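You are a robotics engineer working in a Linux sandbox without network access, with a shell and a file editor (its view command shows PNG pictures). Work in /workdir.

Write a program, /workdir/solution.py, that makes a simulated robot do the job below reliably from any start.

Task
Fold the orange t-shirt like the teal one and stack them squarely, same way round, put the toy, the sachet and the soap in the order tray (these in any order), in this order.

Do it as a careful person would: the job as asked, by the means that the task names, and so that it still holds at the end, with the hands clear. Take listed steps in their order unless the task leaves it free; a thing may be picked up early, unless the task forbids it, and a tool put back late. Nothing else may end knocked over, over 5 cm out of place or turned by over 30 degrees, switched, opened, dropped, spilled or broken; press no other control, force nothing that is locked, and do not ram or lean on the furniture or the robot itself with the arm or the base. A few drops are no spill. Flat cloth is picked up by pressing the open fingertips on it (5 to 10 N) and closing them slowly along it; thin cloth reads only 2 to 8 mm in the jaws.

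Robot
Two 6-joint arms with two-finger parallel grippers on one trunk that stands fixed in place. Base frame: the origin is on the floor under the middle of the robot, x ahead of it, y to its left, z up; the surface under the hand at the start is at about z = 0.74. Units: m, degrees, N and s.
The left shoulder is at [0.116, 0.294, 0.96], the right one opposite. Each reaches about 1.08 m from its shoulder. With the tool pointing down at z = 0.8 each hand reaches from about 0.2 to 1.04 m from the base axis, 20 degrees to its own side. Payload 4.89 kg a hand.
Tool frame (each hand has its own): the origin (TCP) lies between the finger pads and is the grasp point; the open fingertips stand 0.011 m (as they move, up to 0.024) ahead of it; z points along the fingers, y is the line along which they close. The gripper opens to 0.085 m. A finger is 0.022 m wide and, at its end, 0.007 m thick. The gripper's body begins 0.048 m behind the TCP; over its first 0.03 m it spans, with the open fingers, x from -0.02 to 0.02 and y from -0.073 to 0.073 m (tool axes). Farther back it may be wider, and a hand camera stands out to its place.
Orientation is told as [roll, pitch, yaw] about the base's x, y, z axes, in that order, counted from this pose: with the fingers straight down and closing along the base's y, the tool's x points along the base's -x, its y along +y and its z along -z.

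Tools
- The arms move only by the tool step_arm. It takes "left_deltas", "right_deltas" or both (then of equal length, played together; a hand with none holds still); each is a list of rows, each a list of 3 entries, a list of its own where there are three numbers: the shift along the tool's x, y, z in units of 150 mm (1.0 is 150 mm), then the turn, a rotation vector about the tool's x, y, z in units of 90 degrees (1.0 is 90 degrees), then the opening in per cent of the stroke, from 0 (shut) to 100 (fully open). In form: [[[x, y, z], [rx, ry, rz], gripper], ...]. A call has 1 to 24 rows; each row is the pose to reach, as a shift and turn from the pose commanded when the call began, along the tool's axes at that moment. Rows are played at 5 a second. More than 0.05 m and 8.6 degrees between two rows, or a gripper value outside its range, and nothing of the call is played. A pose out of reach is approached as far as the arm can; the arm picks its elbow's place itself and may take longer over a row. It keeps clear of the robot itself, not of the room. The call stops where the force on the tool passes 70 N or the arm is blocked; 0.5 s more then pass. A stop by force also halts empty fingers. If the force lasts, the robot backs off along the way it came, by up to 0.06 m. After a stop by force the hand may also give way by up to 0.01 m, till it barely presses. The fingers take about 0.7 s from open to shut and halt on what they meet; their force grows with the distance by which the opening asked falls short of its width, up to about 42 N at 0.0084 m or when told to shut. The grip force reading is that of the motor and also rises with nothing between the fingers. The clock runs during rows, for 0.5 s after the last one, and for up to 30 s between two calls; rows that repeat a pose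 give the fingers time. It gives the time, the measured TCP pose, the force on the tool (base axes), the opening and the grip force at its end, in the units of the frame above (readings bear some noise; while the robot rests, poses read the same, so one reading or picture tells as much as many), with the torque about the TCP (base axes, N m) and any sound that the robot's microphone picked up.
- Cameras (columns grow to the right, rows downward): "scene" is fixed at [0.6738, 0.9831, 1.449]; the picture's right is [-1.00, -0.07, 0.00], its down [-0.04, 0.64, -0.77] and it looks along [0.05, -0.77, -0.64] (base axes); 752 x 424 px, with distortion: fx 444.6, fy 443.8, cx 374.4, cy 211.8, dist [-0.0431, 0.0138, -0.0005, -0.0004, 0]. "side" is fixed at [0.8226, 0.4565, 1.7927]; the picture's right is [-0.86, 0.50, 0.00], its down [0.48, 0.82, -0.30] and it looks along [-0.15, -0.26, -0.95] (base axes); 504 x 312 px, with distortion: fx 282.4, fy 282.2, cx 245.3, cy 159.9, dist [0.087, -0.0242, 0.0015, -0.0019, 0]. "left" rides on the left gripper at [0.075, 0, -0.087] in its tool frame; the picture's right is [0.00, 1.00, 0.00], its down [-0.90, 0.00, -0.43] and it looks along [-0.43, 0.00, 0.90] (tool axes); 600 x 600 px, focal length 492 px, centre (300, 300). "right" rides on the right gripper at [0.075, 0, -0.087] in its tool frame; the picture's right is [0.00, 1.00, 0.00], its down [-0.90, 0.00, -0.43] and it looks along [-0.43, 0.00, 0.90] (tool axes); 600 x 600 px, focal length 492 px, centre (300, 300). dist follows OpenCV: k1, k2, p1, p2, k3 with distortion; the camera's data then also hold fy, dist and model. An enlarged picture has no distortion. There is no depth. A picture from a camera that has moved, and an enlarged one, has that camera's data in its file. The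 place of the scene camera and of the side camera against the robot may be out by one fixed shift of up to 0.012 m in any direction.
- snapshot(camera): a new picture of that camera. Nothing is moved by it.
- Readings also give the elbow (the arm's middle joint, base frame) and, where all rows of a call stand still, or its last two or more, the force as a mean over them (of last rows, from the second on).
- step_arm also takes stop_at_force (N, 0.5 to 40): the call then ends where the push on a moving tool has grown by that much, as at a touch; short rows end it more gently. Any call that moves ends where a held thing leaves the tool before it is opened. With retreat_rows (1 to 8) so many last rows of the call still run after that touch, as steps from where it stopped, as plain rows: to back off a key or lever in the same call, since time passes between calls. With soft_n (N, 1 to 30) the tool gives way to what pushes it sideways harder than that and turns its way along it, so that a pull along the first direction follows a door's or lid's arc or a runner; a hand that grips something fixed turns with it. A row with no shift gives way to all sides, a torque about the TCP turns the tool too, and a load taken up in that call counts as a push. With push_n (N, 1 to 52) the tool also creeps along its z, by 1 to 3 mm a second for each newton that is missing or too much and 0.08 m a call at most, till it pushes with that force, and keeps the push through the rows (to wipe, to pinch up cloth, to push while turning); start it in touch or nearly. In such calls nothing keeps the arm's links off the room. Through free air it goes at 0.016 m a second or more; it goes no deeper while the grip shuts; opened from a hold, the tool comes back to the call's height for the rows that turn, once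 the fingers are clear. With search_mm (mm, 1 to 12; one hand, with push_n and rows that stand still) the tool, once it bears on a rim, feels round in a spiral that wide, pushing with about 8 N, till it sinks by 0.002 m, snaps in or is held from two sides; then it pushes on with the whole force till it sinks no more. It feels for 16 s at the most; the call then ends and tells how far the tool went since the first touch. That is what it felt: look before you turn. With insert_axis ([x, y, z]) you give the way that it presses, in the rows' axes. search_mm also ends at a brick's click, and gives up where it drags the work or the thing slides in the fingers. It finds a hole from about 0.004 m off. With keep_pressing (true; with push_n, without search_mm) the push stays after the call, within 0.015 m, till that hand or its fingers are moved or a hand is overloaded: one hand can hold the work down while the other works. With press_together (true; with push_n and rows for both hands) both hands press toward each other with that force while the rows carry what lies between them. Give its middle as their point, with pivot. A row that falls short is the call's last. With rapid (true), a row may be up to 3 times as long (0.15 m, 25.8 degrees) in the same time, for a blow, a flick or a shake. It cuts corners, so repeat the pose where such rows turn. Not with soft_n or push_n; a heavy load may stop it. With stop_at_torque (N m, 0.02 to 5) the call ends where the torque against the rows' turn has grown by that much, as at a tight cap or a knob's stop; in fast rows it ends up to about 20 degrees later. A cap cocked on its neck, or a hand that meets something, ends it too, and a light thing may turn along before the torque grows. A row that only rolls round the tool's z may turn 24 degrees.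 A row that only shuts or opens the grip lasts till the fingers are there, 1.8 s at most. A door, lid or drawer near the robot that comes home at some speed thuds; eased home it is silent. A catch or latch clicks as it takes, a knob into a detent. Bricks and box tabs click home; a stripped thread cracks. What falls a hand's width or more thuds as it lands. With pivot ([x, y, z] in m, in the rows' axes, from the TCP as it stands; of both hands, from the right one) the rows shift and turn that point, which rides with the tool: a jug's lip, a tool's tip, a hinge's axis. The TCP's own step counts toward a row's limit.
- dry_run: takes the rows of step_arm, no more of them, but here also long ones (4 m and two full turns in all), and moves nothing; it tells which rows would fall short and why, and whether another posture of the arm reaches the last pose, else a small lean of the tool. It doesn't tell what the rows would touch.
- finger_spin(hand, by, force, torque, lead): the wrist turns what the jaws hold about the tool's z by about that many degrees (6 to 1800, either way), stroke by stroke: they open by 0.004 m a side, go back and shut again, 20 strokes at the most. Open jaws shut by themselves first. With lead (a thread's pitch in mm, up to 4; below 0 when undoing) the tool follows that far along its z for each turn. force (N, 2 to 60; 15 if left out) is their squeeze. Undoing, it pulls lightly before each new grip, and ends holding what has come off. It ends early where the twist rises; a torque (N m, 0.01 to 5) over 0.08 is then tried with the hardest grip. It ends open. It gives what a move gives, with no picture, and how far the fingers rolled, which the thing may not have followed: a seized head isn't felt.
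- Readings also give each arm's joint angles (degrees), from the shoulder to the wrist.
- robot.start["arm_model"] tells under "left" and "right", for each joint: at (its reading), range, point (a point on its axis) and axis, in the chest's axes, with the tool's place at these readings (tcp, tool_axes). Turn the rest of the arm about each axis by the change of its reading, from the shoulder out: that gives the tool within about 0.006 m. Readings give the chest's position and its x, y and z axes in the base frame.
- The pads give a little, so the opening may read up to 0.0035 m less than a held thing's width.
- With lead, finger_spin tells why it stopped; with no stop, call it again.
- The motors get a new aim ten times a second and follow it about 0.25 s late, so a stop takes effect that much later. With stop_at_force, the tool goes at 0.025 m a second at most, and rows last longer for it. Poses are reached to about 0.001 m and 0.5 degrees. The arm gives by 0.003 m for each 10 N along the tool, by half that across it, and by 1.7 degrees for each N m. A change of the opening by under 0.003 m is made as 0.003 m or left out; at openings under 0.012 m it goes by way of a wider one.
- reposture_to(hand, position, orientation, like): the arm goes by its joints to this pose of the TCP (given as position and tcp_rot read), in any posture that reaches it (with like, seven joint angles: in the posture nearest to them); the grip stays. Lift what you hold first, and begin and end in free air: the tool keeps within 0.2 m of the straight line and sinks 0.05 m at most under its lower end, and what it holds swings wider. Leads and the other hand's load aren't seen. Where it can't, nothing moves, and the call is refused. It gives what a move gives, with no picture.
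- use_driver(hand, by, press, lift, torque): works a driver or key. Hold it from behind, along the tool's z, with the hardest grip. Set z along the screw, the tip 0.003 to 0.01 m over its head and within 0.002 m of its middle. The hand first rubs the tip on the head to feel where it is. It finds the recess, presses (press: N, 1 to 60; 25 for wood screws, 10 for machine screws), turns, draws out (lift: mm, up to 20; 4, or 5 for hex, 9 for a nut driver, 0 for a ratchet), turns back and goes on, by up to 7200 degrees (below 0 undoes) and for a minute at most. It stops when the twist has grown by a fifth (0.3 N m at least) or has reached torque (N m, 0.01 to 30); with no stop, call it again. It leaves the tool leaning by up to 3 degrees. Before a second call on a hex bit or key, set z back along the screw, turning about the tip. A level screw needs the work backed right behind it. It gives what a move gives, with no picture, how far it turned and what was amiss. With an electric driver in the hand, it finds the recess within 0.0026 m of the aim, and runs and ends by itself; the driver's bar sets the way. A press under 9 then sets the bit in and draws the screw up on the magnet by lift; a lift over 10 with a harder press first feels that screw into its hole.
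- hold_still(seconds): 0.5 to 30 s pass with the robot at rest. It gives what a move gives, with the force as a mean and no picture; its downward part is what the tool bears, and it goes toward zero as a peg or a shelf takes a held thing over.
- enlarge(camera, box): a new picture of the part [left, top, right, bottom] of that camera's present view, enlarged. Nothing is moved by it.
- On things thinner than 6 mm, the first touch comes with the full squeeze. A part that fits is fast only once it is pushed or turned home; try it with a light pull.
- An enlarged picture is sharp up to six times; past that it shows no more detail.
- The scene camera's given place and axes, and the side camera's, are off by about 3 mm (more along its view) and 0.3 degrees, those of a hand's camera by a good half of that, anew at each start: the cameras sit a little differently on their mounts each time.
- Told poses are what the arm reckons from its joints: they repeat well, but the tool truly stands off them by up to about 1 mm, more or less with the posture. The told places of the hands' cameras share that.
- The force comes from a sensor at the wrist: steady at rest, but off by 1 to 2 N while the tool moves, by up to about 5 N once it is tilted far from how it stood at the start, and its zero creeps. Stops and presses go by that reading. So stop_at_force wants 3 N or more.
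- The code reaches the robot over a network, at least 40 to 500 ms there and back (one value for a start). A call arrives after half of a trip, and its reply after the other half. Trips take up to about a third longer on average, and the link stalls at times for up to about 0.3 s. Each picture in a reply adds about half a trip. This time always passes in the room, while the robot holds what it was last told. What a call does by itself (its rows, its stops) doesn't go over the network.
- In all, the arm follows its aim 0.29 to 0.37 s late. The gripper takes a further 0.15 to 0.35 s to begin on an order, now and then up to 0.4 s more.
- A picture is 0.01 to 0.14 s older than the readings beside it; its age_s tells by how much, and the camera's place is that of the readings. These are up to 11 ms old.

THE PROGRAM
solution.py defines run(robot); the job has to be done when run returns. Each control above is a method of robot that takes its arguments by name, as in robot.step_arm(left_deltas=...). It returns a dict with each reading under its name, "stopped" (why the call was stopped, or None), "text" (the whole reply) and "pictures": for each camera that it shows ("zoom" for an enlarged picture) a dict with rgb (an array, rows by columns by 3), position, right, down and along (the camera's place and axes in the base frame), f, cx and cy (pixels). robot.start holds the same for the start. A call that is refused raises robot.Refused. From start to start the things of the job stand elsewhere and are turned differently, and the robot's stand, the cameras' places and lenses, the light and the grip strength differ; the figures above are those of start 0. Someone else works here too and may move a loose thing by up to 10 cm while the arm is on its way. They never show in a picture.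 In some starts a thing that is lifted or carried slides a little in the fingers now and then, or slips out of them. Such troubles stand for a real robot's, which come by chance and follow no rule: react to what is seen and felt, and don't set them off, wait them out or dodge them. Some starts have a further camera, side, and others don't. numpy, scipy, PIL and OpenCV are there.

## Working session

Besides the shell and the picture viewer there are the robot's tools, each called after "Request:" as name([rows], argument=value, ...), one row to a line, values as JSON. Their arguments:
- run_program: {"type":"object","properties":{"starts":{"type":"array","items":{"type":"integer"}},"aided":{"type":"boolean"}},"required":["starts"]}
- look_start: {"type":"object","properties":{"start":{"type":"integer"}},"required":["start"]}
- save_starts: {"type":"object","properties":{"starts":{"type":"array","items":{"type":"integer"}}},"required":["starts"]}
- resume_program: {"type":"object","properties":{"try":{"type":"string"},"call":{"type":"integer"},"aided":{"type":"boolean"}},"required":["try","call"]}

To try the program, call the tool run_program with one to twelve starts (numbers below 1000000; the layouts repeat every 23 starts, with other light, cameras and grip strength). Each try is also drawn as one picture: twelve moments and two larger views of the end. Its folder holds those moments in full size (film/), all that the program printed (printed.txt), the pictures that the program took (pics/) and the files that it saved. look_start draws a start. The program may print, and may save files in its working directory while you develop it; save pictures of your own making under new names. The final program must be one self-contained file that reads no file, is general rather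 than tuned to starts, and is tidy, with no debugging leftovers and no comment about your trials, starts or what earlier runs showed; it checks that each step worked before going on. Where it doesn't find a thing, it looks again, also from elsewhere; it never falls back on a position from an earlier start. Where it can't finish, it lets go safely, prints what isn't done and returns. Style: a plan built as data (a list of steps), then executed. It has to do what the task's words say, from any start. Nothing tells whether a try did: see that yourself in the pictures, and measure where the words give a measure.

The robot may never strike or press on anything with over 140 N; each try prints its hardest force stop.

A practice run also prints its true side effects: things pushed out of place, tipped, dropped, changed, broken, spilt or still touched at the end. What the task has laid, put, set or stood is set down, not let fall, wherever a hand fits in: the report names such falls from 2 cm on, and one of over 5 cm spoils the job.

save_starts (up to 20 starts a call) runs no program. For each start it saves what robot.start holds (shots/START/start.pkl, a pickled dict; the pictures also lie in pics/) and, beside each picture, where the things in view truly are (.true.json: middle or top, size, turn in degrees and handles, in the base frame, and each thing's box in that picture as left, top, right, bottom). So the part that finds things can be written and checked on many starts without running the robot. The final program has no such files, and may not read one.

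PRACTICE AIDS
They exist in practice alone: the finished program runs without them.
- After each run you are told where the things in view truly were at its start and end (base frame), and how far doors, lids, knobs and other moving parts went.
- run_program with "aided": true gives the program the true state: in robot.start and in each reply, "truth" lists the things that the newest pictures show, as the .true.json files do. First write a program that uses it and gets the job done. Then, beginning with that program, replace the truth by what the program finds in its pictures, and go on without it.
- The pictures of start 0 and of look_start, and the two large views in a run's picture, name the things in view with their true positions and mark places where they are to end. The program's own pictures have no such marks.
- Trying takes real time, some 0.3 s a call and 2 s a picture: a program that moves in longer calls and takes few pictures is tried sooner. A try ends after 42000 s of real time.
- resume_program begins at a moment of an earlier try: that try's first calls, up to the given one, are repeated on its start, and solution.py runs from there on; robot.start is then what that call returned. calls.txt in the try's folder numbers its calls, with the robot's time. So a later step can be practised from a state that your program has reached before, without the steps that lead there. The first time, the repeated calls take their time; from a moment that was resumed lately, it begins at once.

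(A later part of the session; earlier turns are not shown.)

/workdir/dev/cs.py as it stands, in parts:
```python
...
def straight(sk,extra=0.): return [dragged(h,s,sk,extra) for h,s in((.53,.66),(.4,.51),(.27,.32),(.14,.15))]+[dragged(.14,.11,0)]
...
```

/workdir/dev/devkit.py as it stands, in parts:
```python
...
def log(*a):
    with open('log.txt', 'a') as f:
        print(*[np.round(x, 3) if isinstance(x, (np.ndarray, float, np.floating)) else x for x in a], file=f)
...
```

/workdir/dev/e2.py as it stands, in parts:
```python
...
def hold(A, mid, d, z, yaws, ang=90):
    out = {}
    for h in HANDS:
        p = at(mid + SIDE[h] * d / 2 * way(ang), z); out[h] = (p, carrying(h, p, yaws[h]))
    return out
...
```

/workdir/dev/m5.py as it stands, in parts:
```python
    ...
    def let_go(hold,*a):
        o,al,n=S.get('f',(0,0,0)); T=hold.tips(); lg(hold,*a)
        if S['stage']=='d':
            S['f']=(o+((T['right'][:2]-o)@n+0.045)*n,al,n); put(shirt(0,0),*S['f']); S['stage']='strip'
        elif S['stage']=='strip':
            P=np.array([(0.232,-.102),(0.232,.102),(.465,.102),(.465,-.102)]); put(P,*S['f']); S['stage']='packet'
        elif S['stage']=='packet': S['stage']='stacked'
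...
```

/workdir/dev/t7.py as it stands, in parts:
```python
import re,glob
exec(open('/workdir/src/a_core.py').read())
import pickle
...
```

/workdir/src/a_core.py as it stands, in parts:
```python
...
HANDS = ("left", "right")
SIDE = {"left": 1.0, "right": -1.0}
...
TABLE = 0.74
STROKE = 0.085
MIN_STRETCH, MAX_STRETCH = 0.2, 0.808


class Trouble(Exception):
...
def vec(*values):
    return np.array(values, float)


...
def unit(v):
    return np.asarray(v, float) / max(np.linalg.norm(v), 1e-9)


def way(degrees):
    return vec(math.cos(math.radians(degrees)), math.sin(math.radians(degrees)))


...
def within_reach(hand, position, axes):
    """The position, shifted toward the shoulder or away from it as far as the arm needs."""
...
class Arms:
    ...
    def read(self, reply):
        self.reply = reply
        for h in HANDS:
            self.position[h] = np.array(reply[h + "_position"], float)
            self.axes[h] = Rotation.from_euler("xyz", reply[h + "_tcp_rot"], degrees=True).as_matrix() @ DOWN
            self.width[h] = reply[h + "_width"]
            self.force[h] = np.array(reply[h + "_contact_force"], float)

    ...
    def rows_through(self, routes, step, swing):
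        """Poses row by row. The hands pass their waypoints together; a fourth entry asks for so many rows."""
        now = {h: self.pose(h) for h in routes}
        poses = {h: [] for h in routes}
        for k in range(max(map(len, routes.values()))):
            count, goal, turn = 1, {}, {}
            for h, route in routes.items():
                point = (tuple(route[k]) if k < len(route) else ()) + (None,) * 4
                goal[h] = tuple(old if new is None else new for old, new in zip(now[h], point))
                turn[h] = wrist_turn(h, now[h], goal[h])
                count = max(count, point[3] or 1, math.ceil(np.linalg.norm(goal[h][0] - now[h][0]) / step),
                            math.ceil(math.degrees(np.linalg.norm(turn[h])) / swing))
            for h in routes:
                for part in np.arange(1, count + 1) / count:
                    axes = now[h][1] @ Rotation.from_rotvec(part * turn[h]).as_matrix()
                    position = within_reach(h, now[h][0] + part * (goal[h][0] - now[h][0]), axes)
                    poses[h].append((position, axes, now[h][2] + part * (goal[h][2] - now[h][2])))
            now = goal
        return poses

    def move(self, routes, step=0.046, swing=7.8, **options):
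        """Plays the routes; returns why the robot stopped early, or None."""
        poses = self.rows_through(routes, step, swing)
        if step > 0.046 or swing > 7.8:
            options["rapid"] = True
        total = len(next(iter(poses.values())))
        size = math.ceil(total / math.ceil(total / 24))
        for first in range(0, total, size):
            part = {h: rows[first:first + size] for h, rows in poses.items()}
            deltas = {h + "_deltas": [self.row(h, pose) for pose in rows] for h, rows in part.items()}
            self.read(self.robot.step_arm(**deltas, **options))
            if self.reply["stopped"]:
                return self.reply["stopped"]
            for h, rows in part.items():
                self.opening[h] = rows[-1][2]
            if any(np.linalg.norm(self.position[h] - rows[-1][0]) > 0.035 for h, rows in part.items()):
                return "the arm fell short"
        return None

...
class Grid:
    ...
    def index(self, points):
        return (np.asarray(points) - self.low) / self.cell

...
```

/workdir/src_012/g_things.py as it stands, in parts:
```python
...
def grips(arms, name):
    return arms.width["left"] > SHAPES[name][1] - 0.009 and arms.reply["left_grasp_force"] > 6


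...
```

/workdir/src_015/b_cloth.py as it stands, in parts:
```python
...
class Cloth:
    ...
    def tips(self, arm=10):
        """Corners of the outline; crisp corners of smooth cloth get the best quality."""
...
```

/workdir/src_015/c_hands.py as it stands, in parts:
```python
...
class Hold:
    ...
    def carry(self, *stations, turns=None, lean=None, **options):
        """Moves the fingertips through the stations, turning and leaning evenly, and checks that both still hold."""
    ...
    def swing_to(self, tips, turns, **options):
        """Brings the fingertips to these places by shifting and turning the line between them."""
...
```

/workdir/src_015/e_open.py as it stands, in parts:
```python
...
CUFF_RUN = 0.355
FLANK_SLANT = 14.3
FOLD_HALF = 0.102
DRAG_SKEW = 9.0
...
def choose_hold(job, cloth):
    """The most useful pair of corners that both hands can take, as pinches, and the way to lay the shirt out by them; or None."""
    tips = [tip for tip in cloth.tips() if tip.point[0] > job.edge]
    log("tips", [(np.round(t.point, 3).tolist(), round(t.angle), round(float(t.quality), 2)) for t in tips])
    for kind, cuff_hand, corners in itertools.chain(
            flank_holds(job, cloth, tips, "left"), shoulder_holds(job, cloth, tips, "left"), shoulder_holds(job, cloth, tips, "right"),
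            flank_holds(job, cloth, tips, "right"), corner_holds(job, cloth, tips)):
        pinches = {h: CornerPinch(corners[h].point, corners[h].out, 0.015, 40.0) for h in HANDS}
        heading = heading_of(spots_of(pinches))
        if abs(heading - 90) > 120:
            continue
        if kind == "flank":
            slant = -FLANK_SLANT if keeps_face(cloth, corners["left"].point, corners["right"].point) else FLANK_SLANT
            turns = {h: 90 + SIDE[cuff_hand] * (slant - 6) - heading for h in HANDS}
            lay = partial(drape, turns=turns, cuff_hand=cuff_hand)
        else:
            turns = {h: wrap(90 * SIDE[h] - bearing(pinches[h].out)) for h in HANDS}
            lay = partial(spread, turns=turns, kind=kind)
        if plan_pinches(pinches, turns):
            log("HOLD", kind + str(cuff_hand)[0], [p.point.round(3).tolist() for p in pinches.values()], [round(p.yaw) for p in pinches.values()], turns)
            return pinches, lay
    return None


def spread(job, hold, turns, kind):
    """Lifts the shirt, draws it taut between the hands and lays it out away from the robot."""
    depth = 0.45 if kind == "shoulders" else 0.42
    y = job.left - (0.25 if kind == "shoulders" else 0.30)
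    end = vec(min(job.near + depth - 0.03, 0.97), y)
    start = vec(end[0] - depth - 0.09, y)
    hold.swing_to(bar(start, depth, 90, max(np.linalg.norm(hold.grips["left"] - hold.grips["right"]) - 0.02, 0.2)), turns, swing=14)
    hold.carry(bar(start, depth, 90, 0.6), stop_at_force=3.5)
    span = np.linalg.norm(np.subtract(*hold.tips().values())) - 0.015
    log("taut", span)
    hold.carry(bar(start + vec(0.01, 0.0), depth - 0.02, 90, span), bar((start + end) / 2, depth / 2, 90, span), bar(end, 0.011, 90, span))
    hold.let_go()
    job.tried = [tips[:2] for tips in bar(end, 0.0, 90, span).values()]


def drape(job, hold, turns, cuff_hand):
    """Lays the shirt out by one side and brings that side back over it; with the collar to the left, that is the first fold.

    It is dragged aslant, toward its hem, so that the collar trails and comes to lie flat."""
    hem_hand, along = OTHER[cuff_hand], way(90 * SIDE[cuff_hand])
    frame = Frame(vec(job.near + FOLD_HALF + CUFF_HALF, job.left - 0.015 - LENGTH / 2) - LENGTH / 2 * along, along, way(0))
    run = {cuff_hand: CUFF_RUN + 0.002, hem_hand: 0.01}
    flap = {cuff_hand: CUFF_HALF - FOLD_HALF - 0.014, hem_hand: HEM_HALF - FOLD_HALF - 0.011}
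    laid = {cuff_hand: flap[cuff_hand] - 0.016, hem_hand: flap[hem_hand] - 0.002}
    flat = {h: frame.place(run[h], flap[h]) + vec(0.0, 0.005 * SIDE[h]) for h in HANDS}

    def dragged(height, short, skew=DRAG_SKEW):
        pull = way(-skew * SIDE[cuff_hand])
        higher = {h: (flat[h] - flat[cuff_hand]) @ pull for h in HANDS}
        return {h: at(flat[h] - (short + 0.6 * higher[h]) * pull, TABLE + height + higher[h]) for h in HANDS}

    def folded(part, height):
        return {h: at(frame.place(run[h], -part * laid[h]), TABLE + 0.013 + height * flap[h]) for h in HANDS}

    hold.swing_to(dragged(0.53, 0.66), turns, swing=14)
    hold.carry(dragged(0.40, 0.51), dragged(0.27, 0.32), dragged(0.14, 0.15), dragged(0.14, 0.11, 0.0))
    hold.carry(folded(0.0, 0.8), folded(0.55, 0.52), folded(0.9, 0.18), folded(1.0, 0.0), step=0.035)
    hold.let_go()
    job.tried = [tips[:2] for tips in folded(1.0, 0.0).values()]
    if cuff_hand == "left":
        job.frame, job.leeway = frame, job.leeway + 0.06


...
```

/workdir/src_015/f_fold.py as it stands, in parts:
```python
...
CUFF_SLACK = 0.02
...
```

```bash
cd /workdir; cat src/f_fold.py src/g_things.py src/h_plan.py
```

```text
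# ---------------------------------------------------------------- folding and stacking

HEM_BITE, FOLD_BITE = 0.028, 0.03
HEM_BEYOND = 0.008
CUFF_SLACK = 0.02


def within(job, *measures):
    """Whether every deviation is inside its limit; the limits widen a little with each new try at the folds."""
    return all(abs(deviation) < limit * job.leeway for deviation, limit in measures)


def along_far_fold(cloth, frame):
    """The frame set on the far fold at the hem, as it lies, and how far that fold strays from a straight line."""
    run, _ = frame.read(cloth.rim)
    origin, along, stray = cloth.side(frame.origin, frame.along, frame.out, run.min() + 0.05, run.max() - 0.07)
    frame = Frame(origin, along, -across(along))
    run, reach = frame.read(cloth.rim)
    frame.origin = frame.place(run[reach > -0.08].min(), 0.0)
    return frame, stray


def lies_ready(job):
    """Whether the shirt lies on its front, straight, with the far side folded in as far as it should be."""
    if job.frame is None:
        return False
    cloth = job.cloth = look_at_shirt(job)
    frame, stray = along_far_fold(cloth, job.frame)
    collar = cloth.collar(frame.along)
    cuff = frame.read(cloth.farthest(-frame.out))
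    hem = frame.read(cloth.farthest(-frame.out - frame.along))
    log("READY stray", stray, "collar", None if collar is None else np.array(frame.read(collar)).T.ravel(), "cuff", np.array(cuff), "hem", np.array(hem), "moved", np.array(job.frame.read(frame.origin)), "turn", wrap(bearing(frame.along) - bearing(job.frame.along)))
    if collar is None or cloth.print_area() > 2e-4:
        return False
    runs, reaches_ = frame.read(collar)
    job.frame, job.half = Frame(frame.place((runs.mean() - LENGTH) / 2, 0.0), frame.along, frame.out), -reaches_.mean()
    return within(job, (stray, 0.018), (runs.mean() - LENGTH - 0.02, 0.021), (np.ptp(runs), 0.033), (job.half - FOLD_HALF - 0.004, 0.018),
                  (cuff[1] + job.half + CUFF_HALF, 0.035), (hem[1] + FOLD_HALF + HEM_HALF, 0.038), (hem[0] - 0.01, 0.04))


def corner_pinch(cloth, direction, tilt):
    """A pinch at the corner that stands out most in a direction."""
    point = cloth.farthest(direction)
    tips = [tip for tip in cloth.tips() if np.linalg.norm(tip.point - point) < 0.015]
    point, out = (tips[0].point, tips[0].out) if tips else (point, unit(direction))
    return CornerPinch(point, out, 0.015 if tilt == 0 else 0.017, 38.0, tilt)


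def take_at(arms, choices, turn=0.0):
    """Takes the cloth with the first pair of pinches that the arms can reach."""
    for pinches in choices:
        if plan_pinches(pinches, {h: turn for h in HANDS}):
            return take(arms, pinches, 3)
    raise Trouble("the edges of the shirt cannot be reached")


def read_grips(frame, hold):
    """Run and reach of each hand's grip."""
    return (dict(zip(HANDS, both)) for both in frame.read(np.array([hold.grips[h] for h in HANDS])))


def fold_near_side(job):
    """Draws the shirt smooth and toward the robot by its near cuff and hem corner, then folds that side in."""
    cloth, frame = job.cloth, job.frame
    hold = take_at(job.arms, ({"left": corner_pinch(cloth, 0.2 * frame.along - frame.out, tilt),
                               "right": corner_pinch(cloth, -frame.along - frame.out, tilt)} for tilt in (25, 0)))
    runs, grips = read_grips(frame, hold)
    runs = {"left": np.clip(runs["left"], CUFF_RUN - 0.015, CUFF_RUN + 0.01), "right": min(runs["right"], 0.014)}
    grips["right"] = min(grips["right"], -job.half - HEM_HALF + 0.024)
    fold = -np.clip(2 * job.half, 0.2, 0.208) - 0.005
    shift = max(0.04, frame.place(0.0, fold)[0] - max(job.edge + 0.055, 0.505))
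    hold.carry(*({h: at(frame.place(runs[h], grips[h] - drawn), TABLE + height) for h in HANDS}
                 for drawn, height in ((0.008, 0.016), (shift, 0.02))), step=0.03)
    flap = {h: fold - grips[h] for h in HANDS}
    slack, rest = {"left": CUFF_SLACK, "right": 0.004}, {"left": 0.018, "right": 0.008}

    def folded(part, height):
        return {h: at(frame.place(runs[h], fold - shift + part * flap[h] - max(part, 0.0) * slack[h]),
                      TABLE + rest[h] + height * flap[h]) for h in HANDS}

    hold.carry(folded(-0.6, 0.5), folded(0.0, 0.75), folded(0.55, 0.52), folded(0.9, 0.18), folded(1.0, 0.0), step=0.035, lean=-30 * frame.out)
    hold.let_go(0.012 * frame.out)
    log("NEAR fold", fold, "shift", shift)


def lies_square(job, height, length):
    """Whether the shirt lies with two straight sides, as wide as the pile and of this length; sets the frame in its middle."""
    cloth = job.cloth = look_at_shirt(job, height)
    frame = job.frame
    run, _ = frame.read(cloth.rim)
    far, near = (cloth.side(frame.origin, frame.along, out, run.min() + 0.04, run.max() - 0.06) for out in (frame.out, -frame.out))
    along = unit(far[1] + near[1])
    frame = Frame((far[0] + near[0]) / 2, along, -across(along))
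    run, reach = frame.read(cloth.rim)
    frame.origin = frame.place((run.min() + run.max()) / 2, 0.0)
    widths = np.array([np.subtract(*sides_near(cloth, frame, end)) @ frame.out for end in (-along, along)])
    log("SQUARE length", np.ptp(run), "widths", widths, "all", np.ptp(reach), "stray", far[2], near[2], "fill", cloth.area / (np.ptp(run) * np.ptp(reach)), "at", frame.origin, bearing(along), "collar", None if cloth.collar(along) is None else np.array(frame.read(cloth.collar(along))).T.ravel())
    square = cloth.print_area() < 2e-4 and within(
        job, (np.ptp(run) - length, 0.028), (np.abs(widths - 2 * FOLD_HALF).max(), 0.027), (np.ptp(reach) - 2 * FOLD_HALF, 0.039),
        (max(far[2], near[2]), 0.017), (1 - cloth.area / (np.ptp(run) * np.ptp(reach)), 0.19))
    if square:
        job.frame, job.length = frame, np.ptp(run)
    return square


def lies_as_strip(job):
    return lies_square(job, 0.008, LENGTH + 0.012)


def lies_as_packet(job):
    return lies_square(job, 0.014, LENGTH / 2)


def sides_near(cloth, frame, end):
    """The points of the far and of the near side that stand out most, a little way from one end."""
    band = cloth.rim[np.abs(cloth.rim @ end - (cloth.rim @ end).max() + 0.06) < 0.03]
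    return band[np.argmax(band @ frame.out)], band[np.argmin(band @ frame.out)]


def end_pinches(cloth, frame, far_hand, bite, thickness, tilt):
    """Pinches of the end that lies opposite the collar, a little way in from its two sides."""
    far, near = sides_near(cloth, frame, -frame.along)
    return {far_hand: EdgePinch(cloth, far - 0.028 * frame.out, -frame.along, bite, thickness, tilt),
            OTHER[far_hand]: EdgePinch(cloth, near + 0.028 * frame.out, -frame.along, bite, thickness, tilt)}


def fold_in_half(job):
    """Takes the strip by its hem and lays the hem on the collar."""
    cloth, frame = job.cloth, job.frame
    collar = cloth.collar(frame.along)
    goal = (job.length / 2 - 0.008 if collar is None else frame.read(collar)[0].mean()) + HEM_BEYOND - HEM_BITE + 0.003
    hold = take_at(job.arms, (end_pinches(cloth, frame, "right", HEM_BITE, 0.004, tilt) for tilt in (20, 6, 0, -8)))
    runs, grips = read_grips(frame, hold)
    aside = frame.read(sum(sides_near(cloth, frame, frame.along)) / 2)[1] - np.mean(list(grips.values()))

    def station(part, height):
        return {h: at(frame.place(runs[h] + part * (goal - runs[h]), grips[h] + part * aside), TABLE + height) for h in HANDS}

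    hold.carry(station(0.02, 0.035), station(0.2, 0.12), station(0.5, 0.17), station(0.78, 0.125), station(0.95, 0.055), station(1.0, 0.018),
               step=0.04, lean=UPRIGHT)
    hold.let_go(0.012 * frame.along)


def stack(job):
    """Takes the packet by its fold, turns it while it hangs and lays it on the pile with its other face up."""
    cloth, frame = job.cloth, job.frame
    find_pile(job)
    pile, turn = job.pile, wrap(bearing(job.pile.along) - bearing(-frame.along))
    hold = take_at(job.arms, (end_pinches(cloth, frame, "left", FOLD_BITE, 0.009, tilt) for tilt in (10, 20, 0)), turn)
    runs, grips = read_grips(frame, hold)
    hang, top = job.length / 2 - np.mean(list(runs.values())), PILE_TOP - TABLE

    def station(where, ahead, height):
        return {h: at(where.place(runs[h] + ahead, grips[h]), TABLE + height) for h in HANDS}

    hold.carry(station(frame, 0.0, 0.035), station(frame, 0.2 * hang, 0.55 * hang), station(frame, 0.6 * hang, hang + top + 0.02),
               step=0.04, lean=UPRIGHT)
    yaws = {h: hold.yaws[h] + turn for h in HANDS}
    lead = next((lead for lead in np.arange(0.04, -0.02, -0.005)
                 if ways_to_hold(station(pile, hang + lead, top + hang + 0.03), yaws, hold.wishes, hold.wishes)), -0.02)
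    target, job.near_pile = Frame(pile.place(min(lead, 0.0) - 0.003, 0.0), pile.along, pile.out), True
    hold.swing_to(station(pile, hang + lead, top + hang + 0.03), {h: turn for h in HANDS}, step=0.04)
    log("SEEN", job.arms.picture("scene")["f"])
    hold.carry(station(target, hang + 0.005, top + hang - 0.015), station(target, 0.6 * hang, top + 0.65 * hang),
               station(target, 0.3 * hang, top + 0.38 * hang), station(target, 0.1 * hang, top + 0.16 * hang),
               station(target, 0.0, top + 0.012), step=0.03)
    hold.let_go(-0.04 * pile.along)


def lies_on_pile(job):
    """Whether the shirt covers the pile edge to edge, with the picture on its front showing."""
    if not job.near_pile:
        return False
    cloth = look_at_pile(job)
    if cloth.rim is None:
        return False
    run, reach = job.pile.read(cloth.rim)
    edges = np.array([[-run.min(), -reach.min()], [run.max(), reach.max()]])
    teal = np.sum(coloured(cloth.rgb, "teal") & ~cloth.mask) * cloth.grid.cell ** 2
    log("STACKED run", run.min(), run.max(), "reach", reach.min(), reach.max(), "size", edges.sum(0), "fill", cloth.area / np.prod(edges.sum(0)), "teal", teal, "print", cloth.print_area() * 1e4, job.arms.picture("scene")["f"])
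    return (np.abs(edges - PILE_HALF).max() < 0.027 and np.abs(edges.mean(0) - PILE_HALF).max() < 0.016
            and cloth.area > 0.78 * np.prod(edges.sum(0)) and teal < 0.009 and cloth.print_area() > 0.002)


# ---------------------------------------------------------------- small things into the tray

# Where in the tray each of the goods is wanted, from its middle: away from the robot, and to the left.
GOODS = {"soap": (0.034, -0.003), "sachet": (-0.035, 0.034), "toy": (-0.028, -0.041)}
TRAY_FLOOR = 0.004
TRAY_HALF = 0.072
CARRY_HEIGHT = 0.046
GRIP_HEIGHT = 0.005


class Tray:
    """The order tray; its first axis is the one that points away from the robot."""

    def __init__(self, box, heading):
        self.centre, self.heading = box.centre, heading + wrap(box.yaw - heading, 90)
        self.axes = np.array([way(self.heading), across(way(self.heading))])

    def inside(self, points):
        return (np.asarray(points) - self.centre) @ self.axes.T

    def outside(self, place):
        return self.centre + np.asarray(place) @ self.axes

    def holds(self, box):
        return box is not None and np.abs(self.inside(box.corners())).max() < TRAY_HALF + 0.008

    def free_place(self, name, wish, others):
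        """The place nearest to the wish with room for a thing and for the fingers at its sides."""
        grid = Grid((-0.1, -0.1), (0.1, 0.1), 0.001)
        free = (np.abs(grid.xy).max(2) < TRAY_HALF).astype(np.uint8)
        for box in others:
            cv2.fillConvexPoly(free, grid.index(self.inside(box.corners()))[:, ::-1].round().astype(np.int32), 0)
        room = ndimage.distance_transform_edt(free) * grid.cell
        length, width = SHAPES[name][:2]
        run, aside = np.abs(np.mgrid[-40:41, -40:41]) * grid.cell
        shape = (run <= length / 2) & (aside <= width / 2) | (run <= 0.02) & (aside <= width / 2 + 0.008)
        room = cv2.erode(room.astype(np.float32), shape.astype(np.uint8))
        score = np.minimum(room, 0.006) - 0.03 * np.linalg.norm(grid.xy - wish, axis=2)
        return grid.place(np.unravel_index(np.argmax(score), grid.shape))


def lean_for(xy, yaw, least=0.0):
    """The least lean with which the left hand reaches down to a place, and how far behind it the fingers grip."""
    for lean in np.arange(least, 46.0, 2.5):
        behind = 0.017 * np.clip((lean - 10) / 15, 0, 1)
        axes, tips = tool(yaw, lean), at(xy - behind * way(yaw), TABLE + 0.01)
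        if all(reaches("left", tips - 0.022 * axes[:, 2] + rise * UP, axes) for rise in (0.0, CARRY_HEIGHT)):
            break
    return lean, behind


def survey_tray(job):
    """Looks into the tray; returns the footprints of the goods that lie in it."""
    box, picture = measure(job.arms, "tray", 0.30, job.tray.centre if job.tray else None)
    job.tray = Tray(box, job.tray.heading if job.tray else outward("left", box.centre))
    boxes = {name: find_box(picture, name, 0.5, TABLE + TRAY_FLOOR) for name in GOODS}
    return {name: box for name, box in boxes.items() if job.tray.holds(box)}


def hover_over(job, name, lean, behind):
    """Brings the open hand over a thing, following it if it has moved; returns its middle, its heading and tool axes."""
    arms, box = job.arms, search(job.arms, name, job.tray.centre - vec(0.15, 0.0))
    for _ in range(5):
        ahead = outward("left", box.centre)
        yaw = ahead + wrap(box.yaw - ahead, 180)
        axes = tool(yaw, lean_for(box.centre, yaw, lean)[0])
        spot = box.centre - behind * way(yaw)
        arms.hurry({"left": [(tcp_over(at(spot, TABLE + 0.085), axes, 100), axes, 100)]})
        seen = find_box(arms.picture("left"), name, 0.3)
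        if seen and np.linalg.norm(seen.centre - box.centre) < 0.012 and abs(wrap(seen.yaw - yaw, 180)) < 8:
            yaw += wrap(seen.yaw - yaw, 180)
            return seen.centre, yaw, tool(yaw, lean_for(box.centre, yaw, lean)[0])
        box = seen or search(arms, name, box.centre)
    raise Trouble("the %s does not stay in view" % name)


def squeezes(arms, force=1.0):
    """Whether the left hand holds one of the goods."""
    return arms.width["left"] > 0.01 and arms.reply["left_grasp_force"] > force


def pick_up(job, name, lean, behind):
    """Grips a thing no harder than needed and lifts it; returns where its near bottom edge is in tool axes."""
    arms, (length, width) = job.arms, SHAPES[name][:2]
    centre, yaw, axes = hover_over(job, name, lean, behind)
    low = tcp_over(at(centre - behind * way(yaw), TABLE + GRIP_HEIGHT), axes, 100 * width / STROKE)
    job.way_back = (low, axes)
    arms.move({"left": [(low + 0.03 * UP, axes, 100 * (width + 0.013) / STROKE, 4), (None, None, None, 2)]})
    if arms.move({"left": [(low,)]}, stop_at_force=6):
        raise Trouble("the fingers met something beside the %s" % name)
    for asked in np.arange(width - 0.003, 0.012, -0.0035):
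        arms.move({"left": [(None, None, 100 * asked / STROKE)]})
        if squeezes(arms, 6.0):
            arms.move({"left": [(low + CARRY_HEIGHT * UP, None, None, 3)]})
            break
    if not squeezes(arms) or arms.position["left"][2] < low[2] + CARRY_HEIGHT / 2:
        raise Trouble("the %s did not come up" % name)
    return axes.T @ (at(centre - length / 2 * way(yaw), TABLE) - low)


def put_back(job):
    """Brings the thing that the left hand holds back to where it was taken."""
    arms, (low, axes) = job.arms, job.way_back
    arms.move({"left": [(at(arms.position["left"], low[2] + CARRY_HEIGHT),), (low + CARRY_HEIGHT * UP, axes)]}, step=0.03)
    arms.move({"left": [(low + 0.001 * UP,)]}, stop_at_force=4)


def set_down(job, name, place, lean, heel):
    """Carries the held thing low over the rim and lowers it to the tray's floor."""
    arms, tray = job.arms, job.tray
    axes = tool(tray.heading, lean)
    low = at(tray.outside(place - vec(SHAPES[name][0] / 2, 0.0)), TABLE + TRAY_FLOOR + 0.001) - axes @ heel
    arms.move({"left": [(low + (CARRY_HEIGHT - TRAY_FLOOR) * UP, axes)]}, step=0.03)
    if not squeezes(arms):
        raise Trouble("the %s slipped out of the fingers" % name)
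    arms.move({"left": [(low,)]}, stop_at_force=4)
    if arms.position["left"][2] > low[2] + 0.012:
        raise Trouble("the %s met something on its way into the tray" % name)
    open_hands(arms, ["left"])


def put_in_tray(job, name):
    job.arms.hurry({"right": park(job, "right")})
    inside = survey_tray(job)
    if name not in inside:
        place = job.tray.free_place(name, vec(*GOODS[name]), inside.values())
        lean, behind = lean_for(job.tray.outside(place), job.tray.heading)
        log("PLACE", name, place, lean, behind, job.tray.centre, job.tray.heading, list(inside))
        set_down(job, name, place, lean, pick_up(job, name, min(lean, 10.0), behind))


def lies_in_tray(job, name):
    return name in survey_tray(job)


# ---------------------------------------------------------------- the plan

Step = namedtuple("Step", "words act check needs_last tries")


class Job:
    """The arms, and what has been found out about the scene."""

    def __init__(self, robot):
        self.arms = Arms(robot)
        self.mishaps = (Trouble, robot.Refused)
        self.edge, self.near, self.left = 0.42, 0.48, 0.12      # the free part of the table, until it is measured
        self.pile = self.tray = self.cloth = self.frame = None
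        self.half = self.length = self.way_back = None
        self.tried, self.near_pile, self.leeway = [], False, 1.0


def build_plan():
    shirt = [
        Step("find the teal shirt", find_room, lambda job: job.pile is not None, False, 3),
        Step("lay the orange shirt on its front and fold its far side in", lay_out, lies_ready, True, 20),
        Step("fold its near side in", fold_near_side, lies_as_strip, True, 5),
        Step("fold it in half", fold_in_half, lies_as_packet, True, 5),
        Step("stack it on the teal shirt", stack, lies_on_pile, True, 4),
    ]
    goods = [Step("put the %s in the tray" % name, partial(put_in_tray, name=name), partial(lies_in_tray, name=name), False, 8)
             for name in GOODS]
    return shirt + goods


def let_go_safely(job):
    """Sets down whatever the hands hold and draws them back."""
    arms = job.arms
    try:
        if any(arms.position[h][2] > PILE_TOP + 0.06 for h in holders(arms)):
            lay_in_lane(job)
        elif squeezes(arms) and not holders(arms):
            put_back(job)
    except job.mishaps as trouble:
        print("while letting go: %s" % trouble)
    open_hands(arms)


def worked(job, step):
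    try:
        return step.check(job)
    except job.mishaps as trouble:
        print("%s: %s" % (step.words, trouble))
        log("CHECK", trouble)
        return False


def execute(job, plan):
    """Does and checks step after step; after a failure it goes on from the last result that holds. Returns what isn't done."""
    tries, done, index = [step.tries for step in plan], [False] * len(plan), 0
    while index < len(plan):
        step = plan[index]
        if tries[index] == 0 or step.needs_last and not done[index - 1]:
            index += 1
            continue
        tries[index] -= 1
        log("STEP", index, step.words)
        try:
            step.act(job)
        except job.mishaps as trouble:
            print("%s: %s" % (step.words, trouble))
            log("TROUBLE", trouble)
            let_go_safely(job)
        done[index] = worked(job, step)
        if done[index]:
            index += 1
        elif tries[index]:
            while plan[index].needs_last and not worked(job, plan[index - 1]):
                index -= 1
                done[index] = False
    return [step.words for step, finished in zip(plan, done) if not finished]


def run(robot):
    job = Job(robot)
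    undone = execute(job, build_plan())
    job.arms.hurry({h: park(job, h) for h in HANDS})
    print("not done: " + "; ".join(undone) if undone else "all done")
```

```bash
cd /workdir; cat dev/build.sh dev/devkit.py dev/e10.py dev/m5.py; cat dev/stk.py dev/vt.py
```

```text
#!/bin/bash
# build.sh experiment.py : core + devkit + experiment
cd /workdir; cat src/[a-y]_*.py dev/devkit.py "$1" > solution.py; python3 -m py_compile solution.py && date


# development helpers: logging wrapper round the robot
import time, os, re, pickle, traceback
START = int(re.search(r'start(\d+)', os.getcwd()).group(1)) if 'start' in os.getcwd() else -1
EDGES = {0: .42, 1: .57, 2: .22, 3: .52, 4: .37, 5: .27, 6: .47, 7: .37, 8: .37, 9: .42, 10: .47, 11: .42}
def log(*a):
    with open('log.txt', 'a') as f:
        print(*[np.round(x, 3) if isinstance(x, (np.ndarray, float, np.floating)) else x for x in a], file=f)
class Logged:
    def __init__(self, robot):
        self._r = robot; self.start = robot.start; self.Refused = robot.Refused; self.n = 0; self.t0 = time.time(); self.truth = robot.start.get('truth'); self.t = 0
    def __getattr__(self, name):
        f = getattr(self._r, name)
        def call(**k):
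            t0 = time.time(); r = f(**k); self.n += 1
            self.t = r.get('t') or self.t
            if r.get('truth'): self.truth = r['truth']
            if name == 'step_arm':
                rows = len(k.get('left_deltas') or k.get('right_deltas'))
                s = ' | '.join(f"{h[0]} {np.round(r[h+'_position'],3).tolist()} {[round(x) for x in r[h+'_tcp_rot']]} F{r[h+'_contact_force']} w{r[h+'_width']} g{r[h+'_grasp_force']}" for h in ('left', 'right') if h + '_deltas' in k)
                extra = [l for l in r['text'].split('\n') if l.strip() and not re.match(r'(t:|left_|right_|chest|left joints|right joints)', l)]
                log(f"[{self.n}] {rows}r t={r['t']} real={time.time()-t0:.0f} {s} {'STOP ' + r['stopped'][:90] if r['stopped'] else ''} {extra if extra and not r['stopped'] else ''}".replace(', ', ','))
            elif name in ('snapshot', 'enlarge'):
                log(f"[{self.n}] {name} {k.get('camera')} t={r.get('t')} real={time.time()-t0:.0f}")
                if k.get('camera') in ('scene', 'right'): self.say()
            elif name != 'dry_run':
                log(f"[{self.n}] {name} real={time.time()-t0:.0f} {r['text'][:300]}")
            return r
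        return call
    def thing(self, name='orange t-shirt'):
        for t in self.truth or []:
            if t['name'] == name: return t
    def say(self):
        t = self.thing()
        if t: log('   TRUTH', t.get('own_corners'), 'neck', t.get('neck'), 'open', t.get('lies_open'), 'top', t.get('top_z'))
_run = run; _plan = build_plan
def build_plan():
    p = _plan(); p[1] = p[1]._replace(tries=11); return p
def run(robot):
    if 'mock' in os.getcwd(): GOODS.clear()
    try: _run(Logged(robot))
    except Exception:
        log(traceback.format_exc()); print('EXC')
# whole pipeline on a kinematic mock with drawn pictures; args: start[:dx:dy]
import sys; sys.path.insert(0,'/workdir/dev')
from mock import *
import cv2,re
def camera(m,h):
    a=m.a[h]; n=lambda v:np.array(v)/np.linalg.norm(v)
    return dict(position=m.p[h]+a@np.array([0.075,0,-0.087]),right=a@np.array([0,1.,0]),down=a@n([-.9,0,-.43]),along=a@n([-.43,0,.9]),f=492.,cx=300.,cy=300.,rgb=np.full((600,600,3),170,np.uint8))
def draw(ns,p,poly,z,col):
    poly=np.vstack([np.linspace(a,b,8,endpoint=False) for a,b in zip(poly,np.roll(poly,-1,0))])
    u,v,d=ns['project'](p,np.c_[poly,np.full(len(poly),z)]); k=d>0.02
    if k.sum()>2: cv2.fillPoly(p['rgb'],[np.clip(np.c_[u,v][k]*8,-1e5,1e5).astype(np.int32)],col,cv2.LINE_AA,3)
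half=[(0.445,0),(0.451,0.035),(0.465,0.056),(0.415,0.17),(0.36,0.264),(0.267,0.218),(0.28,0.178),(0,0.173)]
def shirt(far=1,near=1):
    def side(f): return half if f else half[:3]+[(0.445,0.102),(0,0.102)]
    return np.array(side(far)+[(t,-l) for t,l in side(near)[:0:-1]])
def main(arg):
    a=arg.split(':'); st=int(a[0])
    ns=setup(st); S=dict(poly=None,stage='heap')
    way,across,vec=ns['way'],ns['across'],ns['vec']
    def wrapf(name,after):
        f=ns[name]
        def g(*a,**k):
            r=f(*a,**k); after(*a,**k); return r
        ns[name]=g
    def put(P,o,a,n): S['poly']=o+P[:,:1]*a+P[:,1:]*n
    def after_spread(J,hold,turns,kind):
        L,R=J.tried; m.taut=0.32
        if kind=='corners' and os.environ.get('MIRROR'):
            S['stage']='r1'; put(shirt(0,1),vec(J.near+0.264,J.left-0.015),way(-90),way(0)); S['poly'][3:5]+=0; ns['shoulder_holds_']=ns['shoulder_holds']; ns['shoulder_holds']=lambda *a:iter(()); S['m']=1
        elif kind=='corners':
            a=way(90); S['stage']='r1'
            P=np.array(half[:3]+[(0,0.056)]+[(t,-l) for t,l in half[:0:-1]]); put(P,L-0.465*a-0.056*way(0),a,way(0))
        else:
            a=way(18); n=way(108); put(shirt(1,0),L-0.35*a-0.25*n,a,n); S['stage']='r2'
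    wrapf('spread',after_spread)
    def after_drape(J,hold,turns,cuff_hand):
        if cuff_hand=='right':
            ns['shoulder_holds']=ns['shoulder_holds_']
            put(shirt(0,1),vec(J.near+0.264,J.left-0.015),way(-90),way(0)); S['stage']='r2'; return
        f=J.frame; S['f']=(f.origin-0.102*f.out,f.along,f.out); put(shirt(0,1),*S['f']); S['stage']='d'
    wrapf('drape',after_drape)
    lg=ns['Hold'].let_go
    def let_go(hold,*a):
        o,al,n=S.get('f',(0,0,0)); T=hold.tips(); lg(hold,*a)
        if S['stage']=='d':
            S['f']=(o+((T['right'][:2]-o)@n+0.045)*n,al,n); put(shirt(0,0),*S['f']); S['stage']='strip'
        elif S['stage']=='strip':
            P=np.array([(0.232,-.102),(0.232,.102),(.465,.102),(.465,-.102)]); put(P,*S['f']); S['stage']='packet'
        elif S['stage']=='packet': S['stage']='stacked'
    ns['Hold'].let_go=let_go
    def pic(m,cam):
        if cam=='scene': return camera(m,'left')
        p=camera(m,cam); th={t['name']:t for t in m.start['truth']}
        def rect(t,l,w,yaw):
            c=np.array(t.get('centre',t.get('top'))[:2]) if len(a)==1 else np.array(a[1:3],float); e=way(yaw)*l/2; b=across(way(yaw))*w/2; return np.array([c+e+b,c+e-b,c-e-b,c-e+b])
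        t=th['folded teal t-shirt']; draw(ns,p,rect(t,.23,.205,t['yaw']+90),0.771,(40,130,130))
        if S['poly'] is None:
            c=np.array(th['orange t-shirt']['centre'][:2]); 
            if len(a)>1: c[0]+=float(a[1])-t.get('centre',t.get('top'))[0]
            S['poly']=c+np.array([(0.1,0.1),(0.05,-0.02),(-0.02,-0.1),(-0.1,-0.05),(-0.05,0.08)])
        if S['stage']=='stacked': draw(ns,p,rect(t,.24,.21,t['yaw']+90),0.795,(200,100,40)); draw(ns,p,rect(t,.06,.06,t['yaw']+90),0.795,(230,230,230)); return p
        draw(ns,p,S['poly'],0.743,(200,100,40))
        if S['stage'] in('r1','r2'): c=S['poly'].mean(0); draw(ns,p,c+0.02*np.array([(1,1),(1,-1),(-1,-1),(-1,1)]),0.743,(230,230,230))
        return p
    m=Mock(st,pic,ns); ns['run'](m)
    L=[l for l in open('log.txt') if not l.startswith(('DRY','   TR'))]
    if len(sys.argv)==2: print(''.join(l[:230].rstrip()+'\n' for l in L if 'snapshot' not in l))
    else:
        for l in L:
            if l.startswith(('STEP',)): print('S'+l.split()[1],end='; ')
            if l.startswith('pinch') and os.environ.get('P'): print(l[l.find('yaw'):].strip().replace('lean ','').replace('yaw ',''),end='; ')
            if 'REACH' in l or 'GAP' in l: print('\n  ',l[:12],l[l.rfind("['"):].strip()[:120])
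            if l.startswith(('TROUBLE','HOLD','CHECK')) or 'Error' in l or 'File' in l: print(re.sub(r'\[\[.*','',l.strip())[:70],end='; ')
        print('\n==',arg,round(m.t))
for st in sys.argv[1:]: main(st)
# stk.py RUN cols px starts... : ready, strip, packet and stacked views
exec(open('/workdir/dev/vt.py').read())
run=sys.argv[1]; cols=int(sys.argv[2]); px=int(sys.argv[3]); ims=[]
G=Grid((0.1,-0.7),(1.2,0.8),0.001)
for s in sys.argv[4:]:
    d=f'/workdir/runs/{run}_start{s}'; L=open(d+'/log.txt').read().split('\n')
    cnt={'left':0,'right':0,'scene':0}; want={}
    for l in L:
        m=re.match(r'\[\d+\] snapshot (\w+)',l)
        if m: cnt[m.group(1)]+=1
        if l.startswith('STEP 2'): want[0]=('right',cnt['right'],0.745,0.56)
        if l.startswith('STEP 3'): want[1]=('right',cnt['right'],0.748,0.56)
        if l.startswith('STEP 4'): want[2]=('right',cnt['right'],0.755,0.34)
        if l.startswith('STACKED'): want[3]=('left',cnt['left'],0.795,0.34)
    for k in range(4):
        if k not in want: ims.append(np.zeros((px,px,3),np.uint8)); continue
        cam,n,z,size=want[k]; f=sorted(glob.glob(d+f'/pics/*_{cam}.png'))[n]
        c=Cloth(load(f),G,z); im,to=show(c,size,px=px); im=np.clip(im*(215/np.percentile(im[...,2],85)),0,255).astype(np.uint8); text(im,f'{s}:{f.split("/")[-1][:3]}',(4,14),(0,0,255),0.5)
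        for x in np.arange(0.2,1.3,0.1):
            for y in np.arange(-0.8,0.8,0.1): cv2.drawMarker(im,to((x,y)),(255,0,0),cv2.MARKER_CROSS,4,1)
        ims.append(im)
tile(ims,'/workdir/dev/t.png',cols,px)
import os,re,sys,glob,json,re,pickle; sys.path.insert(0,'/workdir/dev')
import numpy as np, cv2
from vis0 import load
from tile import tile
exec(''.join(open(f).read() for f in sorted(glob.glob('/workdir/src/[a-y]_*.py'))))
def show(c, size=0.6, centre=None, px=450):
    g=c.grid; centre = (c.rim.min(0)+c.rim.max(0))/2 if centre is None else centre
    s=px/size
    to=lambda p:(int(round(px/2-(p[1]-centre[1])*s)),int(round(px/2-(p[0]-centre[0])*s)))
    rr,cc=np.indices((px,px)).astype(np.float32)
    X=centre[0]+(px/2-rr)/s; Y=centre[1]+(px/2-cc)/s
    im=cv2.remap(c.rgb,((Y-g.low[1])/g.cell).astype(np.float32),((X-g.low[0])/g.cell).astype(np.float32),cv2.INTER_LINEAR)[...,::-1].copy()
    return im,to
def text(im,t,q,col=(255,0,0),s=0.4): cv2.putText(im,t,q,0,s,col,1,cv2.LINE_AA)
```

```bash
cd /workdir; python3 - <<'E'
import re
def sub(f,a,b):
    s=open(f).read(); assert s.count(a)==1,(f,a,s.count(a)); open(f,'w').write(s.replace(a,b))
sub('src/a_core.py','''                    position = within_reach(h, now[h][0] + part * (goal[h][0] - now[h][0]), axes)
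                    poses[h].append((position, axes, now[h][2] + part * (goal[h][2] - now[h][2])))
''','''                    last = poses[h][-1][0] if poses[h] else self.position[h]
                    shift = within_reach(h, now[h][0] + part * (goal[h][0] - now[h][0]), axes) - last
                    position = last + unit(shift) * min(np.linalg.norm(shift), max(step, ROW_STEP) + 0.003)
                    poses[h].append((position, axes, now[h][2] + part * (goal[h][2] - now[h][2])))
''')
sub('src/a_core.py','MIN_STRETCH, MAX_STRETCH = 0.2, 0.808\n','MIN_STRETCH, MAX_STRETCH = 0.2, 0.808\nROW_STEP, ROW_SWING = 0.046, 7.8\n')
sub('src/a_core.py','def move(self, routes, step=0.046, swing=7.8, **options):','def move(self, routes, step=ROW_STEP, swing=ROW_SWING, **options):')
sub('src/a_core.py','if step > 0.046 or swing > 7.8:','if step > ROW_STEP or swing > ROW_SWING:')

sub('src/e_open.py','run = {cuff_hand: CUFF_RUN + 0.002, hem_hand: 0.01}','run = {cuff_hand: CUFF_RUN + 0.005, hem_hand: 0.015}')
sub('src/e_open.py','laid = {cuff_hand: flap[cuff_hand] - 0.016,','laid = {cuff_hand: flap[cuff_hand] - 0.006,')
sub('src/e_open.py','FLANK_SLANT = 14.3\n','FLANK_SLANT, SHOULDER_SLANT = 14.3, 18.0\n')
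sub('src/e_open.py','lay = partial(spread, turns=turns, kind=kind)','lay = partial(spread, turns=turns, cuff_hand=cuff_hand)')
s=open('src/e_open.py').read()
a=s.index('def spread('); b=s.index('def drape(')
s=s[:a]+'''def spread(job, hold, turns, cuff_hand):
    """Lifts the shirt, draws it taut between the hands and lays it out away from the robot.

    A hand that holds a cuff stays behind the one at the collar, so that the body hangs and falls straight."""
    side = SIDE.get(cuff_hand, 0.0)
    depth, y = (0.43, job.left - 0.24 + 0.03 * side) if cuff_hand else (0.42, job.left - 0.30)
    end = vec(min(job.near + depth - 0.03, 0.97), y, TABLE + 0.011)
    start = vec(end[0] - depth - 0.09, y, TABLE + depth)
    level, aslant = way(SHOULDER_SLANT * side)

    def station(part, span):
        up, ahead = way(90 * part)
        half = span / 2 * vec(-aslant * ahead, level, -aslant * up)
        return {h: start + part * (end - start) + SIDE[h] * half for h in HANDS}

    hold.swing_to(station(0.0, max(np.linalg.norm(hold.grips["left"] - hold.grips["right"]) - 0.02, 0.2)), turns, swing=14)
    hold.carry(station(0.0, 0.6), stop_at_force=3.5)
    span = np.linalg.norm(np.subtract(*hold.tips().values())) - 0.015
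    log("taut", span)
    hold.carry(station(0.04, span), station(0.5, span), station(1.0, span))
    hold.let_go()
    job.tried = [tips[:2] for tips in station(1.0, span).values()]


'''+s[b:]
open('src/e_open.py','w').write(s)

sub('src/f_fold.py','HEM_BEYOND = 0.008','HEM_BEYOND = 0.006')
sub('src/f_fold.py','{"left": CUFF_SLACK, "right": 0.004}','{"left": CUFF_SLACK, "right": -0.012}')
sub('src/f_fold.py','(job.half - FOLD_HALF - 0.004, 0.018)','(job.half - FOLD_HALF - 0.002, 0.018)')
E
sed -i 's/def after_spread(J,hold,turns,kind):/def after_spread(J,hold,turns,cuff_hand):\n        kind="shoulders" if cuff_hand else "corners"/' dev/m5.py
grep -h "READY\|SQUARE\|STACKED" runs/015_start*/log.txt | cut -c1-200 | head -70
```

```text
READY stray 0.003 collar [ 0.479 -0.057  0.485 -0.163] cuff [ 0.356 -0.377] hem [ 0.002 -0.278] moved [-0.013  0.008] turn -1.465
SQUARE length 0.48 widths [0.206 0.2  ] all 0.208 stray 0.007 0.005 fill 0.928 at [ 0.623 -0.131] 86.965 collar [ 0.24   0.039  0.24  -0.07 ]
SQUARE length 0.245 widths [0.209 0.206] all 0.21 stray 0.002 0.004 fill 0.883 at [0.622 0.003] 89.744 collar None
STACKED run -0.127 0.126 reach -0.113 0.116 size [0.254 0.229] fill 0.874 teal 0.0 print 75.38 542.6
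READY stray 0.005 collar [ 0.464 -0.08   0.478 -0.184] cuff [ 0.351 -0.396] hem [-0.008 -0.275] moved [-0.014  0.005] turn 1.323
READY stray 0.006 collar [ 0.489 -0.044  0.477 -0.15 ] cuff [ 0.38  -0.378] hem [ 0.023 -0.297] moved [-0.016 -0.003] turn -3.417
READY stray 0.006 collar [ 0.471 -0.056  0.478 -0.165] cuff [ 0.357 -0.38 ] hem [ 0.016 -0.276] moved [-0.008  0.011] turn -1.311
SQUARE length 0.473 widths [0.206 0.196] all 0.207 stray 0.008 0.006 fill 0.92 at [ 0.736 -0.145] 87.328 collar [ 0.231  0.04   0.236 -0.066]
SQUARE length 0.238 widths [0.215 0.213] all 0.216 stray 0.001 0.007 fill 0.907 at [ 0.733 -0.02 ] 87.45 collar None
STACKED run -0.123 0.135 reach -0.118 0.114 size [0.258 0.232] fill 0.87 teal 0.0 print 75.9 422.0
READY stray 0.003 collar [ 0.464 -0.066  0.483 -0.155] cuff [ 0.357 -0.371] hem [ 0.008 -0.272] moved [-0.019  0.02 ] turn 1.696
SQUARE length 0.481 widths [0.205 0.203] all 0.208 stray 0.004 0.004 fill 0.919 at [ 0.609 -0.154] 90.106 collar [ 0.226  0.034  0.24  -0.056]
SQUARE length 0.238 widths [0.213 0.208] all 0.213 stray 0.001 0.001 fill 0.896 at [ 0.606 -0.031] 94.779 collar [ 0.099  0.084  0.119 -0.054]
STACKED run -0.121 0.13 reach -0.109 0.111 size [0.251 0.22 ] fill 0.88 teal 0.0 print 74.06 542.6
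READY stray 0.003 collar [ 0.482 -0.054  0.486 -0.163] cuff [ 0.363 -0.378] hem [ 0.01  -0.278] moved [-0.019  0.019] turn -0.342
SQUARE length 0.486 widths [0.215 0.214] all 0.218 stray 0.005 0.004 fill 0.943 at [ 0.675 -0.139] 89.108 collar [ 0.243  0.05   0.243 -0.059]
SQUARE length 0.243 widths [0.221 0.218] all 0.221 stray 0.002 0.003 fill 0.904 at [ 0.669 -0.015] 91.308 collar None
STACKED run -0.126 0.127 reach -0.112 0.121 size [0.253 0.233] fill 0.875 teal 0.0 print 75.22 542.6
READY stray 0.004 collar [ 0.453 -0.086  0.441 -0.19 ] cuff [ 0.288 -0.38 ] hem [ 0.077 -0.286] moved [-0.021 -0.006] turn -0.286
READY stray 0.02 collar [ 0.465 -0.047  0.475 -0.152] cuff [ 0.358 -0.374] hem [ 0.009 -0.232] moved [0.005 0.014] turn 6.627
READY stray 0.003 collar [ 0.481 -0.056  0.481 -0.164] cuff [ 0.362 -0.382] hem [ 0.023 -0.301] moved [-0.008 -0.008] turn -3.031
READY stray 0.007 collar [ 0.465 -0.063  0.468 -0.173] cuff [ 0.334 -0.382] hem [ 0.008 -0.267] moved [-0.009  0.008] turn -0.679
SQUARE length 0.467 widths [0.206 0.2  ] all 0.206 stray 0.003 0.006 fill 0.929 at [ 0.616 -0.174] 86.783 collar [ 0.232  0.036  0.234 -0.075]
SQUARE length 0.236 widths [0.211 0.214] all 0.216 stray 0.004 0.004 fill 0.896 at [ 0.62  -0.056] 89.387 collar None
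STACKED run -0.126 0.119 reach -0.112 0.11 size [0.245 0.222] fill 0.907 teal 0.0 print 79.51 425.2
READY stray 0.004 collar [ 0.473 -0.052  0.481 -0.156] cuff [ 0.361 -0.374] hem [ 0.026 -0.285] moved [-0.009  0.001] turn -1.773
SQUARE length 0.481 widths [0.211 0.209] all 0.212 stray 0.003 0.003 fill 0.933 at [ 0.622 -0.13 ] 86.787 collar [ 0.235  0.05   0.24  -0.055]
SQUARE length 0.236 widths [0.216 0.217] all 0.218 stray 0.004 0.005 fill 0.914 at [ 0.626 -0.001] 91.018 collar [ 0.116  0.058  0.118 -0.047]
STACKED run -0.116 0.134 reach -0.12 0.124 size [0.25  0.244] fill 0.86 teal 0.0 print 74.43 461.4
READY stray 0.007 collar [ 0.48  -0.022  0.478 -0.13 ] cuff [ 0.378 -0.356] hem [ 0.051 -0.288] moved [-0.011  0.   ] turn -3.798
READY stray 0.007 collar [ 0.467 -0.043  0.485 -0.15 ] cuff [ 0.358 -0.362] hem [ 0.032 -0.269] moved [-0.011  0.015] turn -0.402
SQUARE length 0.481 widths [0.2   0.194] all 0.203 stray 0.011 0.006 fill 0.89 at [ 0.641 -0.135] 89.945 collar [ 0.223  0.059  0.24  -0.053]
SQUARE length 0.239 widths [0.204 0.206] all 0.206 stray 0.002 0.004 fill 0.892 at [ 0.64  -0.009] 92.643 collar [ 0.113  0.078  0.12  -0.048]
STACKED run -0.124 0.126 reach -0.104 0.119 size [0.251 0.223] fill 0.856 teal 0.0 print 78.58 432.1
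READY stray 0.004 collar [ 0.482 -0.056  0.487 -0.161] cuff [ 0.364 -0.379] hem [ 0.008 -0.279] moved [-0.009  0.002] turn -1.299
SQUARE length 0.484 widths [0.206 0.205] all 0.21 stray 0.004 0.004 fill 0.941 at [ 0.619 -0.127] 88.14 collar [ 0.239  0.045  0.242 -0.06 ]
SQUARE length 0.238 widths [0.216 0.203] all 0.216 stray 0.002 0.002 fill 0.905 at [ 0.617 -0.001] 87.281 collar [ 0.119  0.045  0.114 -0.085]
STACKED run -0.121 0.126 reach -0.112 0.117 size [0.247 0.229] fill 0.895 teal 0.0 print 74.35 447.9
READY stray 0.008 collar [ 0.47  -0.045  0.485 -0.148] cuff [ 0.366 -0.368] hem [ 0.052 -0.265] moved [-0.009  0.005] turn -1.567
SQUARE length 0.476 widths [0.196 0.187] all 0.197 stray 0.01 0.004 fill 0.874 at [ 0.61  -0.144] 88.36 collar [ 0.221  0.049  0.238 -0.053]
SQUARE length 0.239 widths [0.191 0.195] all 0.195 stray 0.004 0.001 fill 0.913 at [ 0.609 -0.013] 87.988 collar [ 0.105  0.094  0.118 -0.032]
STACKED run -0.126 0.124 reach -0.102 0.101 size [0.25  0.203] fill 0.89 teal 0.0 print 79.18 542.6
READY stray 0.004 collar [ 0.468 -0.052  0.482 -0.151] cuff [ 0.367 -0.371] hem [ 0.007 -0.278] moved [-0.011  0.011] turn -1.147
SQUARE length 0.481 widths [0.2   0.197] all 0.2 stray 0.005 0.005 fill 0.928 at [ 0.616 -0.131] 87.33 collar [ 0.229  0.046  0.24  -0.055]
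SQUARE length 0.236 widths [0.202 0.196] all 0.202 stray 0.001 0.001 fill 0.934 at [ 0.62  -0.005] 89.753 collar None
STACKED run -0.123 0.124 reach -0.115 0.102 size [0.248 0.217] fill 0.917 teal 0.0 print 68.46 431.3
READY stray 0.004 collar [ 0.477 -0.049  0.484 -0.159] cuff [ 0.356 -0.372] hem [ 0.01  -0.275] moved [-0.008  0.008] turn -1.309
SQUARE length 0.477 widths [0.216 0.204] all 0.218 stray 0.003 0.003 fill 0.932 at [ 0.651 -0.125] 87.512 collar [ 0.238  0.05   0.239 -0.059]
SQUARE length 0.238 widths [0.216 0.21 ] all 0.216 stray 0.002 0.003 fill 0.921 at [ 0.652 -0.   ] 91.198 collar [ 0.119  0.049  0.118 -0.049]
STACKED run -0.12 0.137 reach -0.111 0.119 size [0.257 0.23 ] fill 0.899 teal 0.0 print 74.85 542.6
READY stray 0.002 collar [ 0.475 -0.063  0.478 -0.167] cuff [ 0.346 -0.382] hem [ 0.006 -0.266] moved [-0.006  0.006] turn -0.872
SQUARE length 0.474 widths [0.194 0.201] all 0.203 stray 0.004 0.006 fill 0.937 at [ 0.618 -0.13 ] 87.447 collar [ 0.235  0.039  0.237 -0.066]
SQUARE length 0.246 widths [0.211 0.205] all 0.212 stray 0.003 0.005 fill 0.875 at [0.617 0.004] 90.085 collar [ 0.123  0.042  0.111 -0.083]
STACKED run -0.126 0.12 reach -0.117 0.116 size [0.245 0.233] fill 0.898 teal 0.0 print 79.85 409.0
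```

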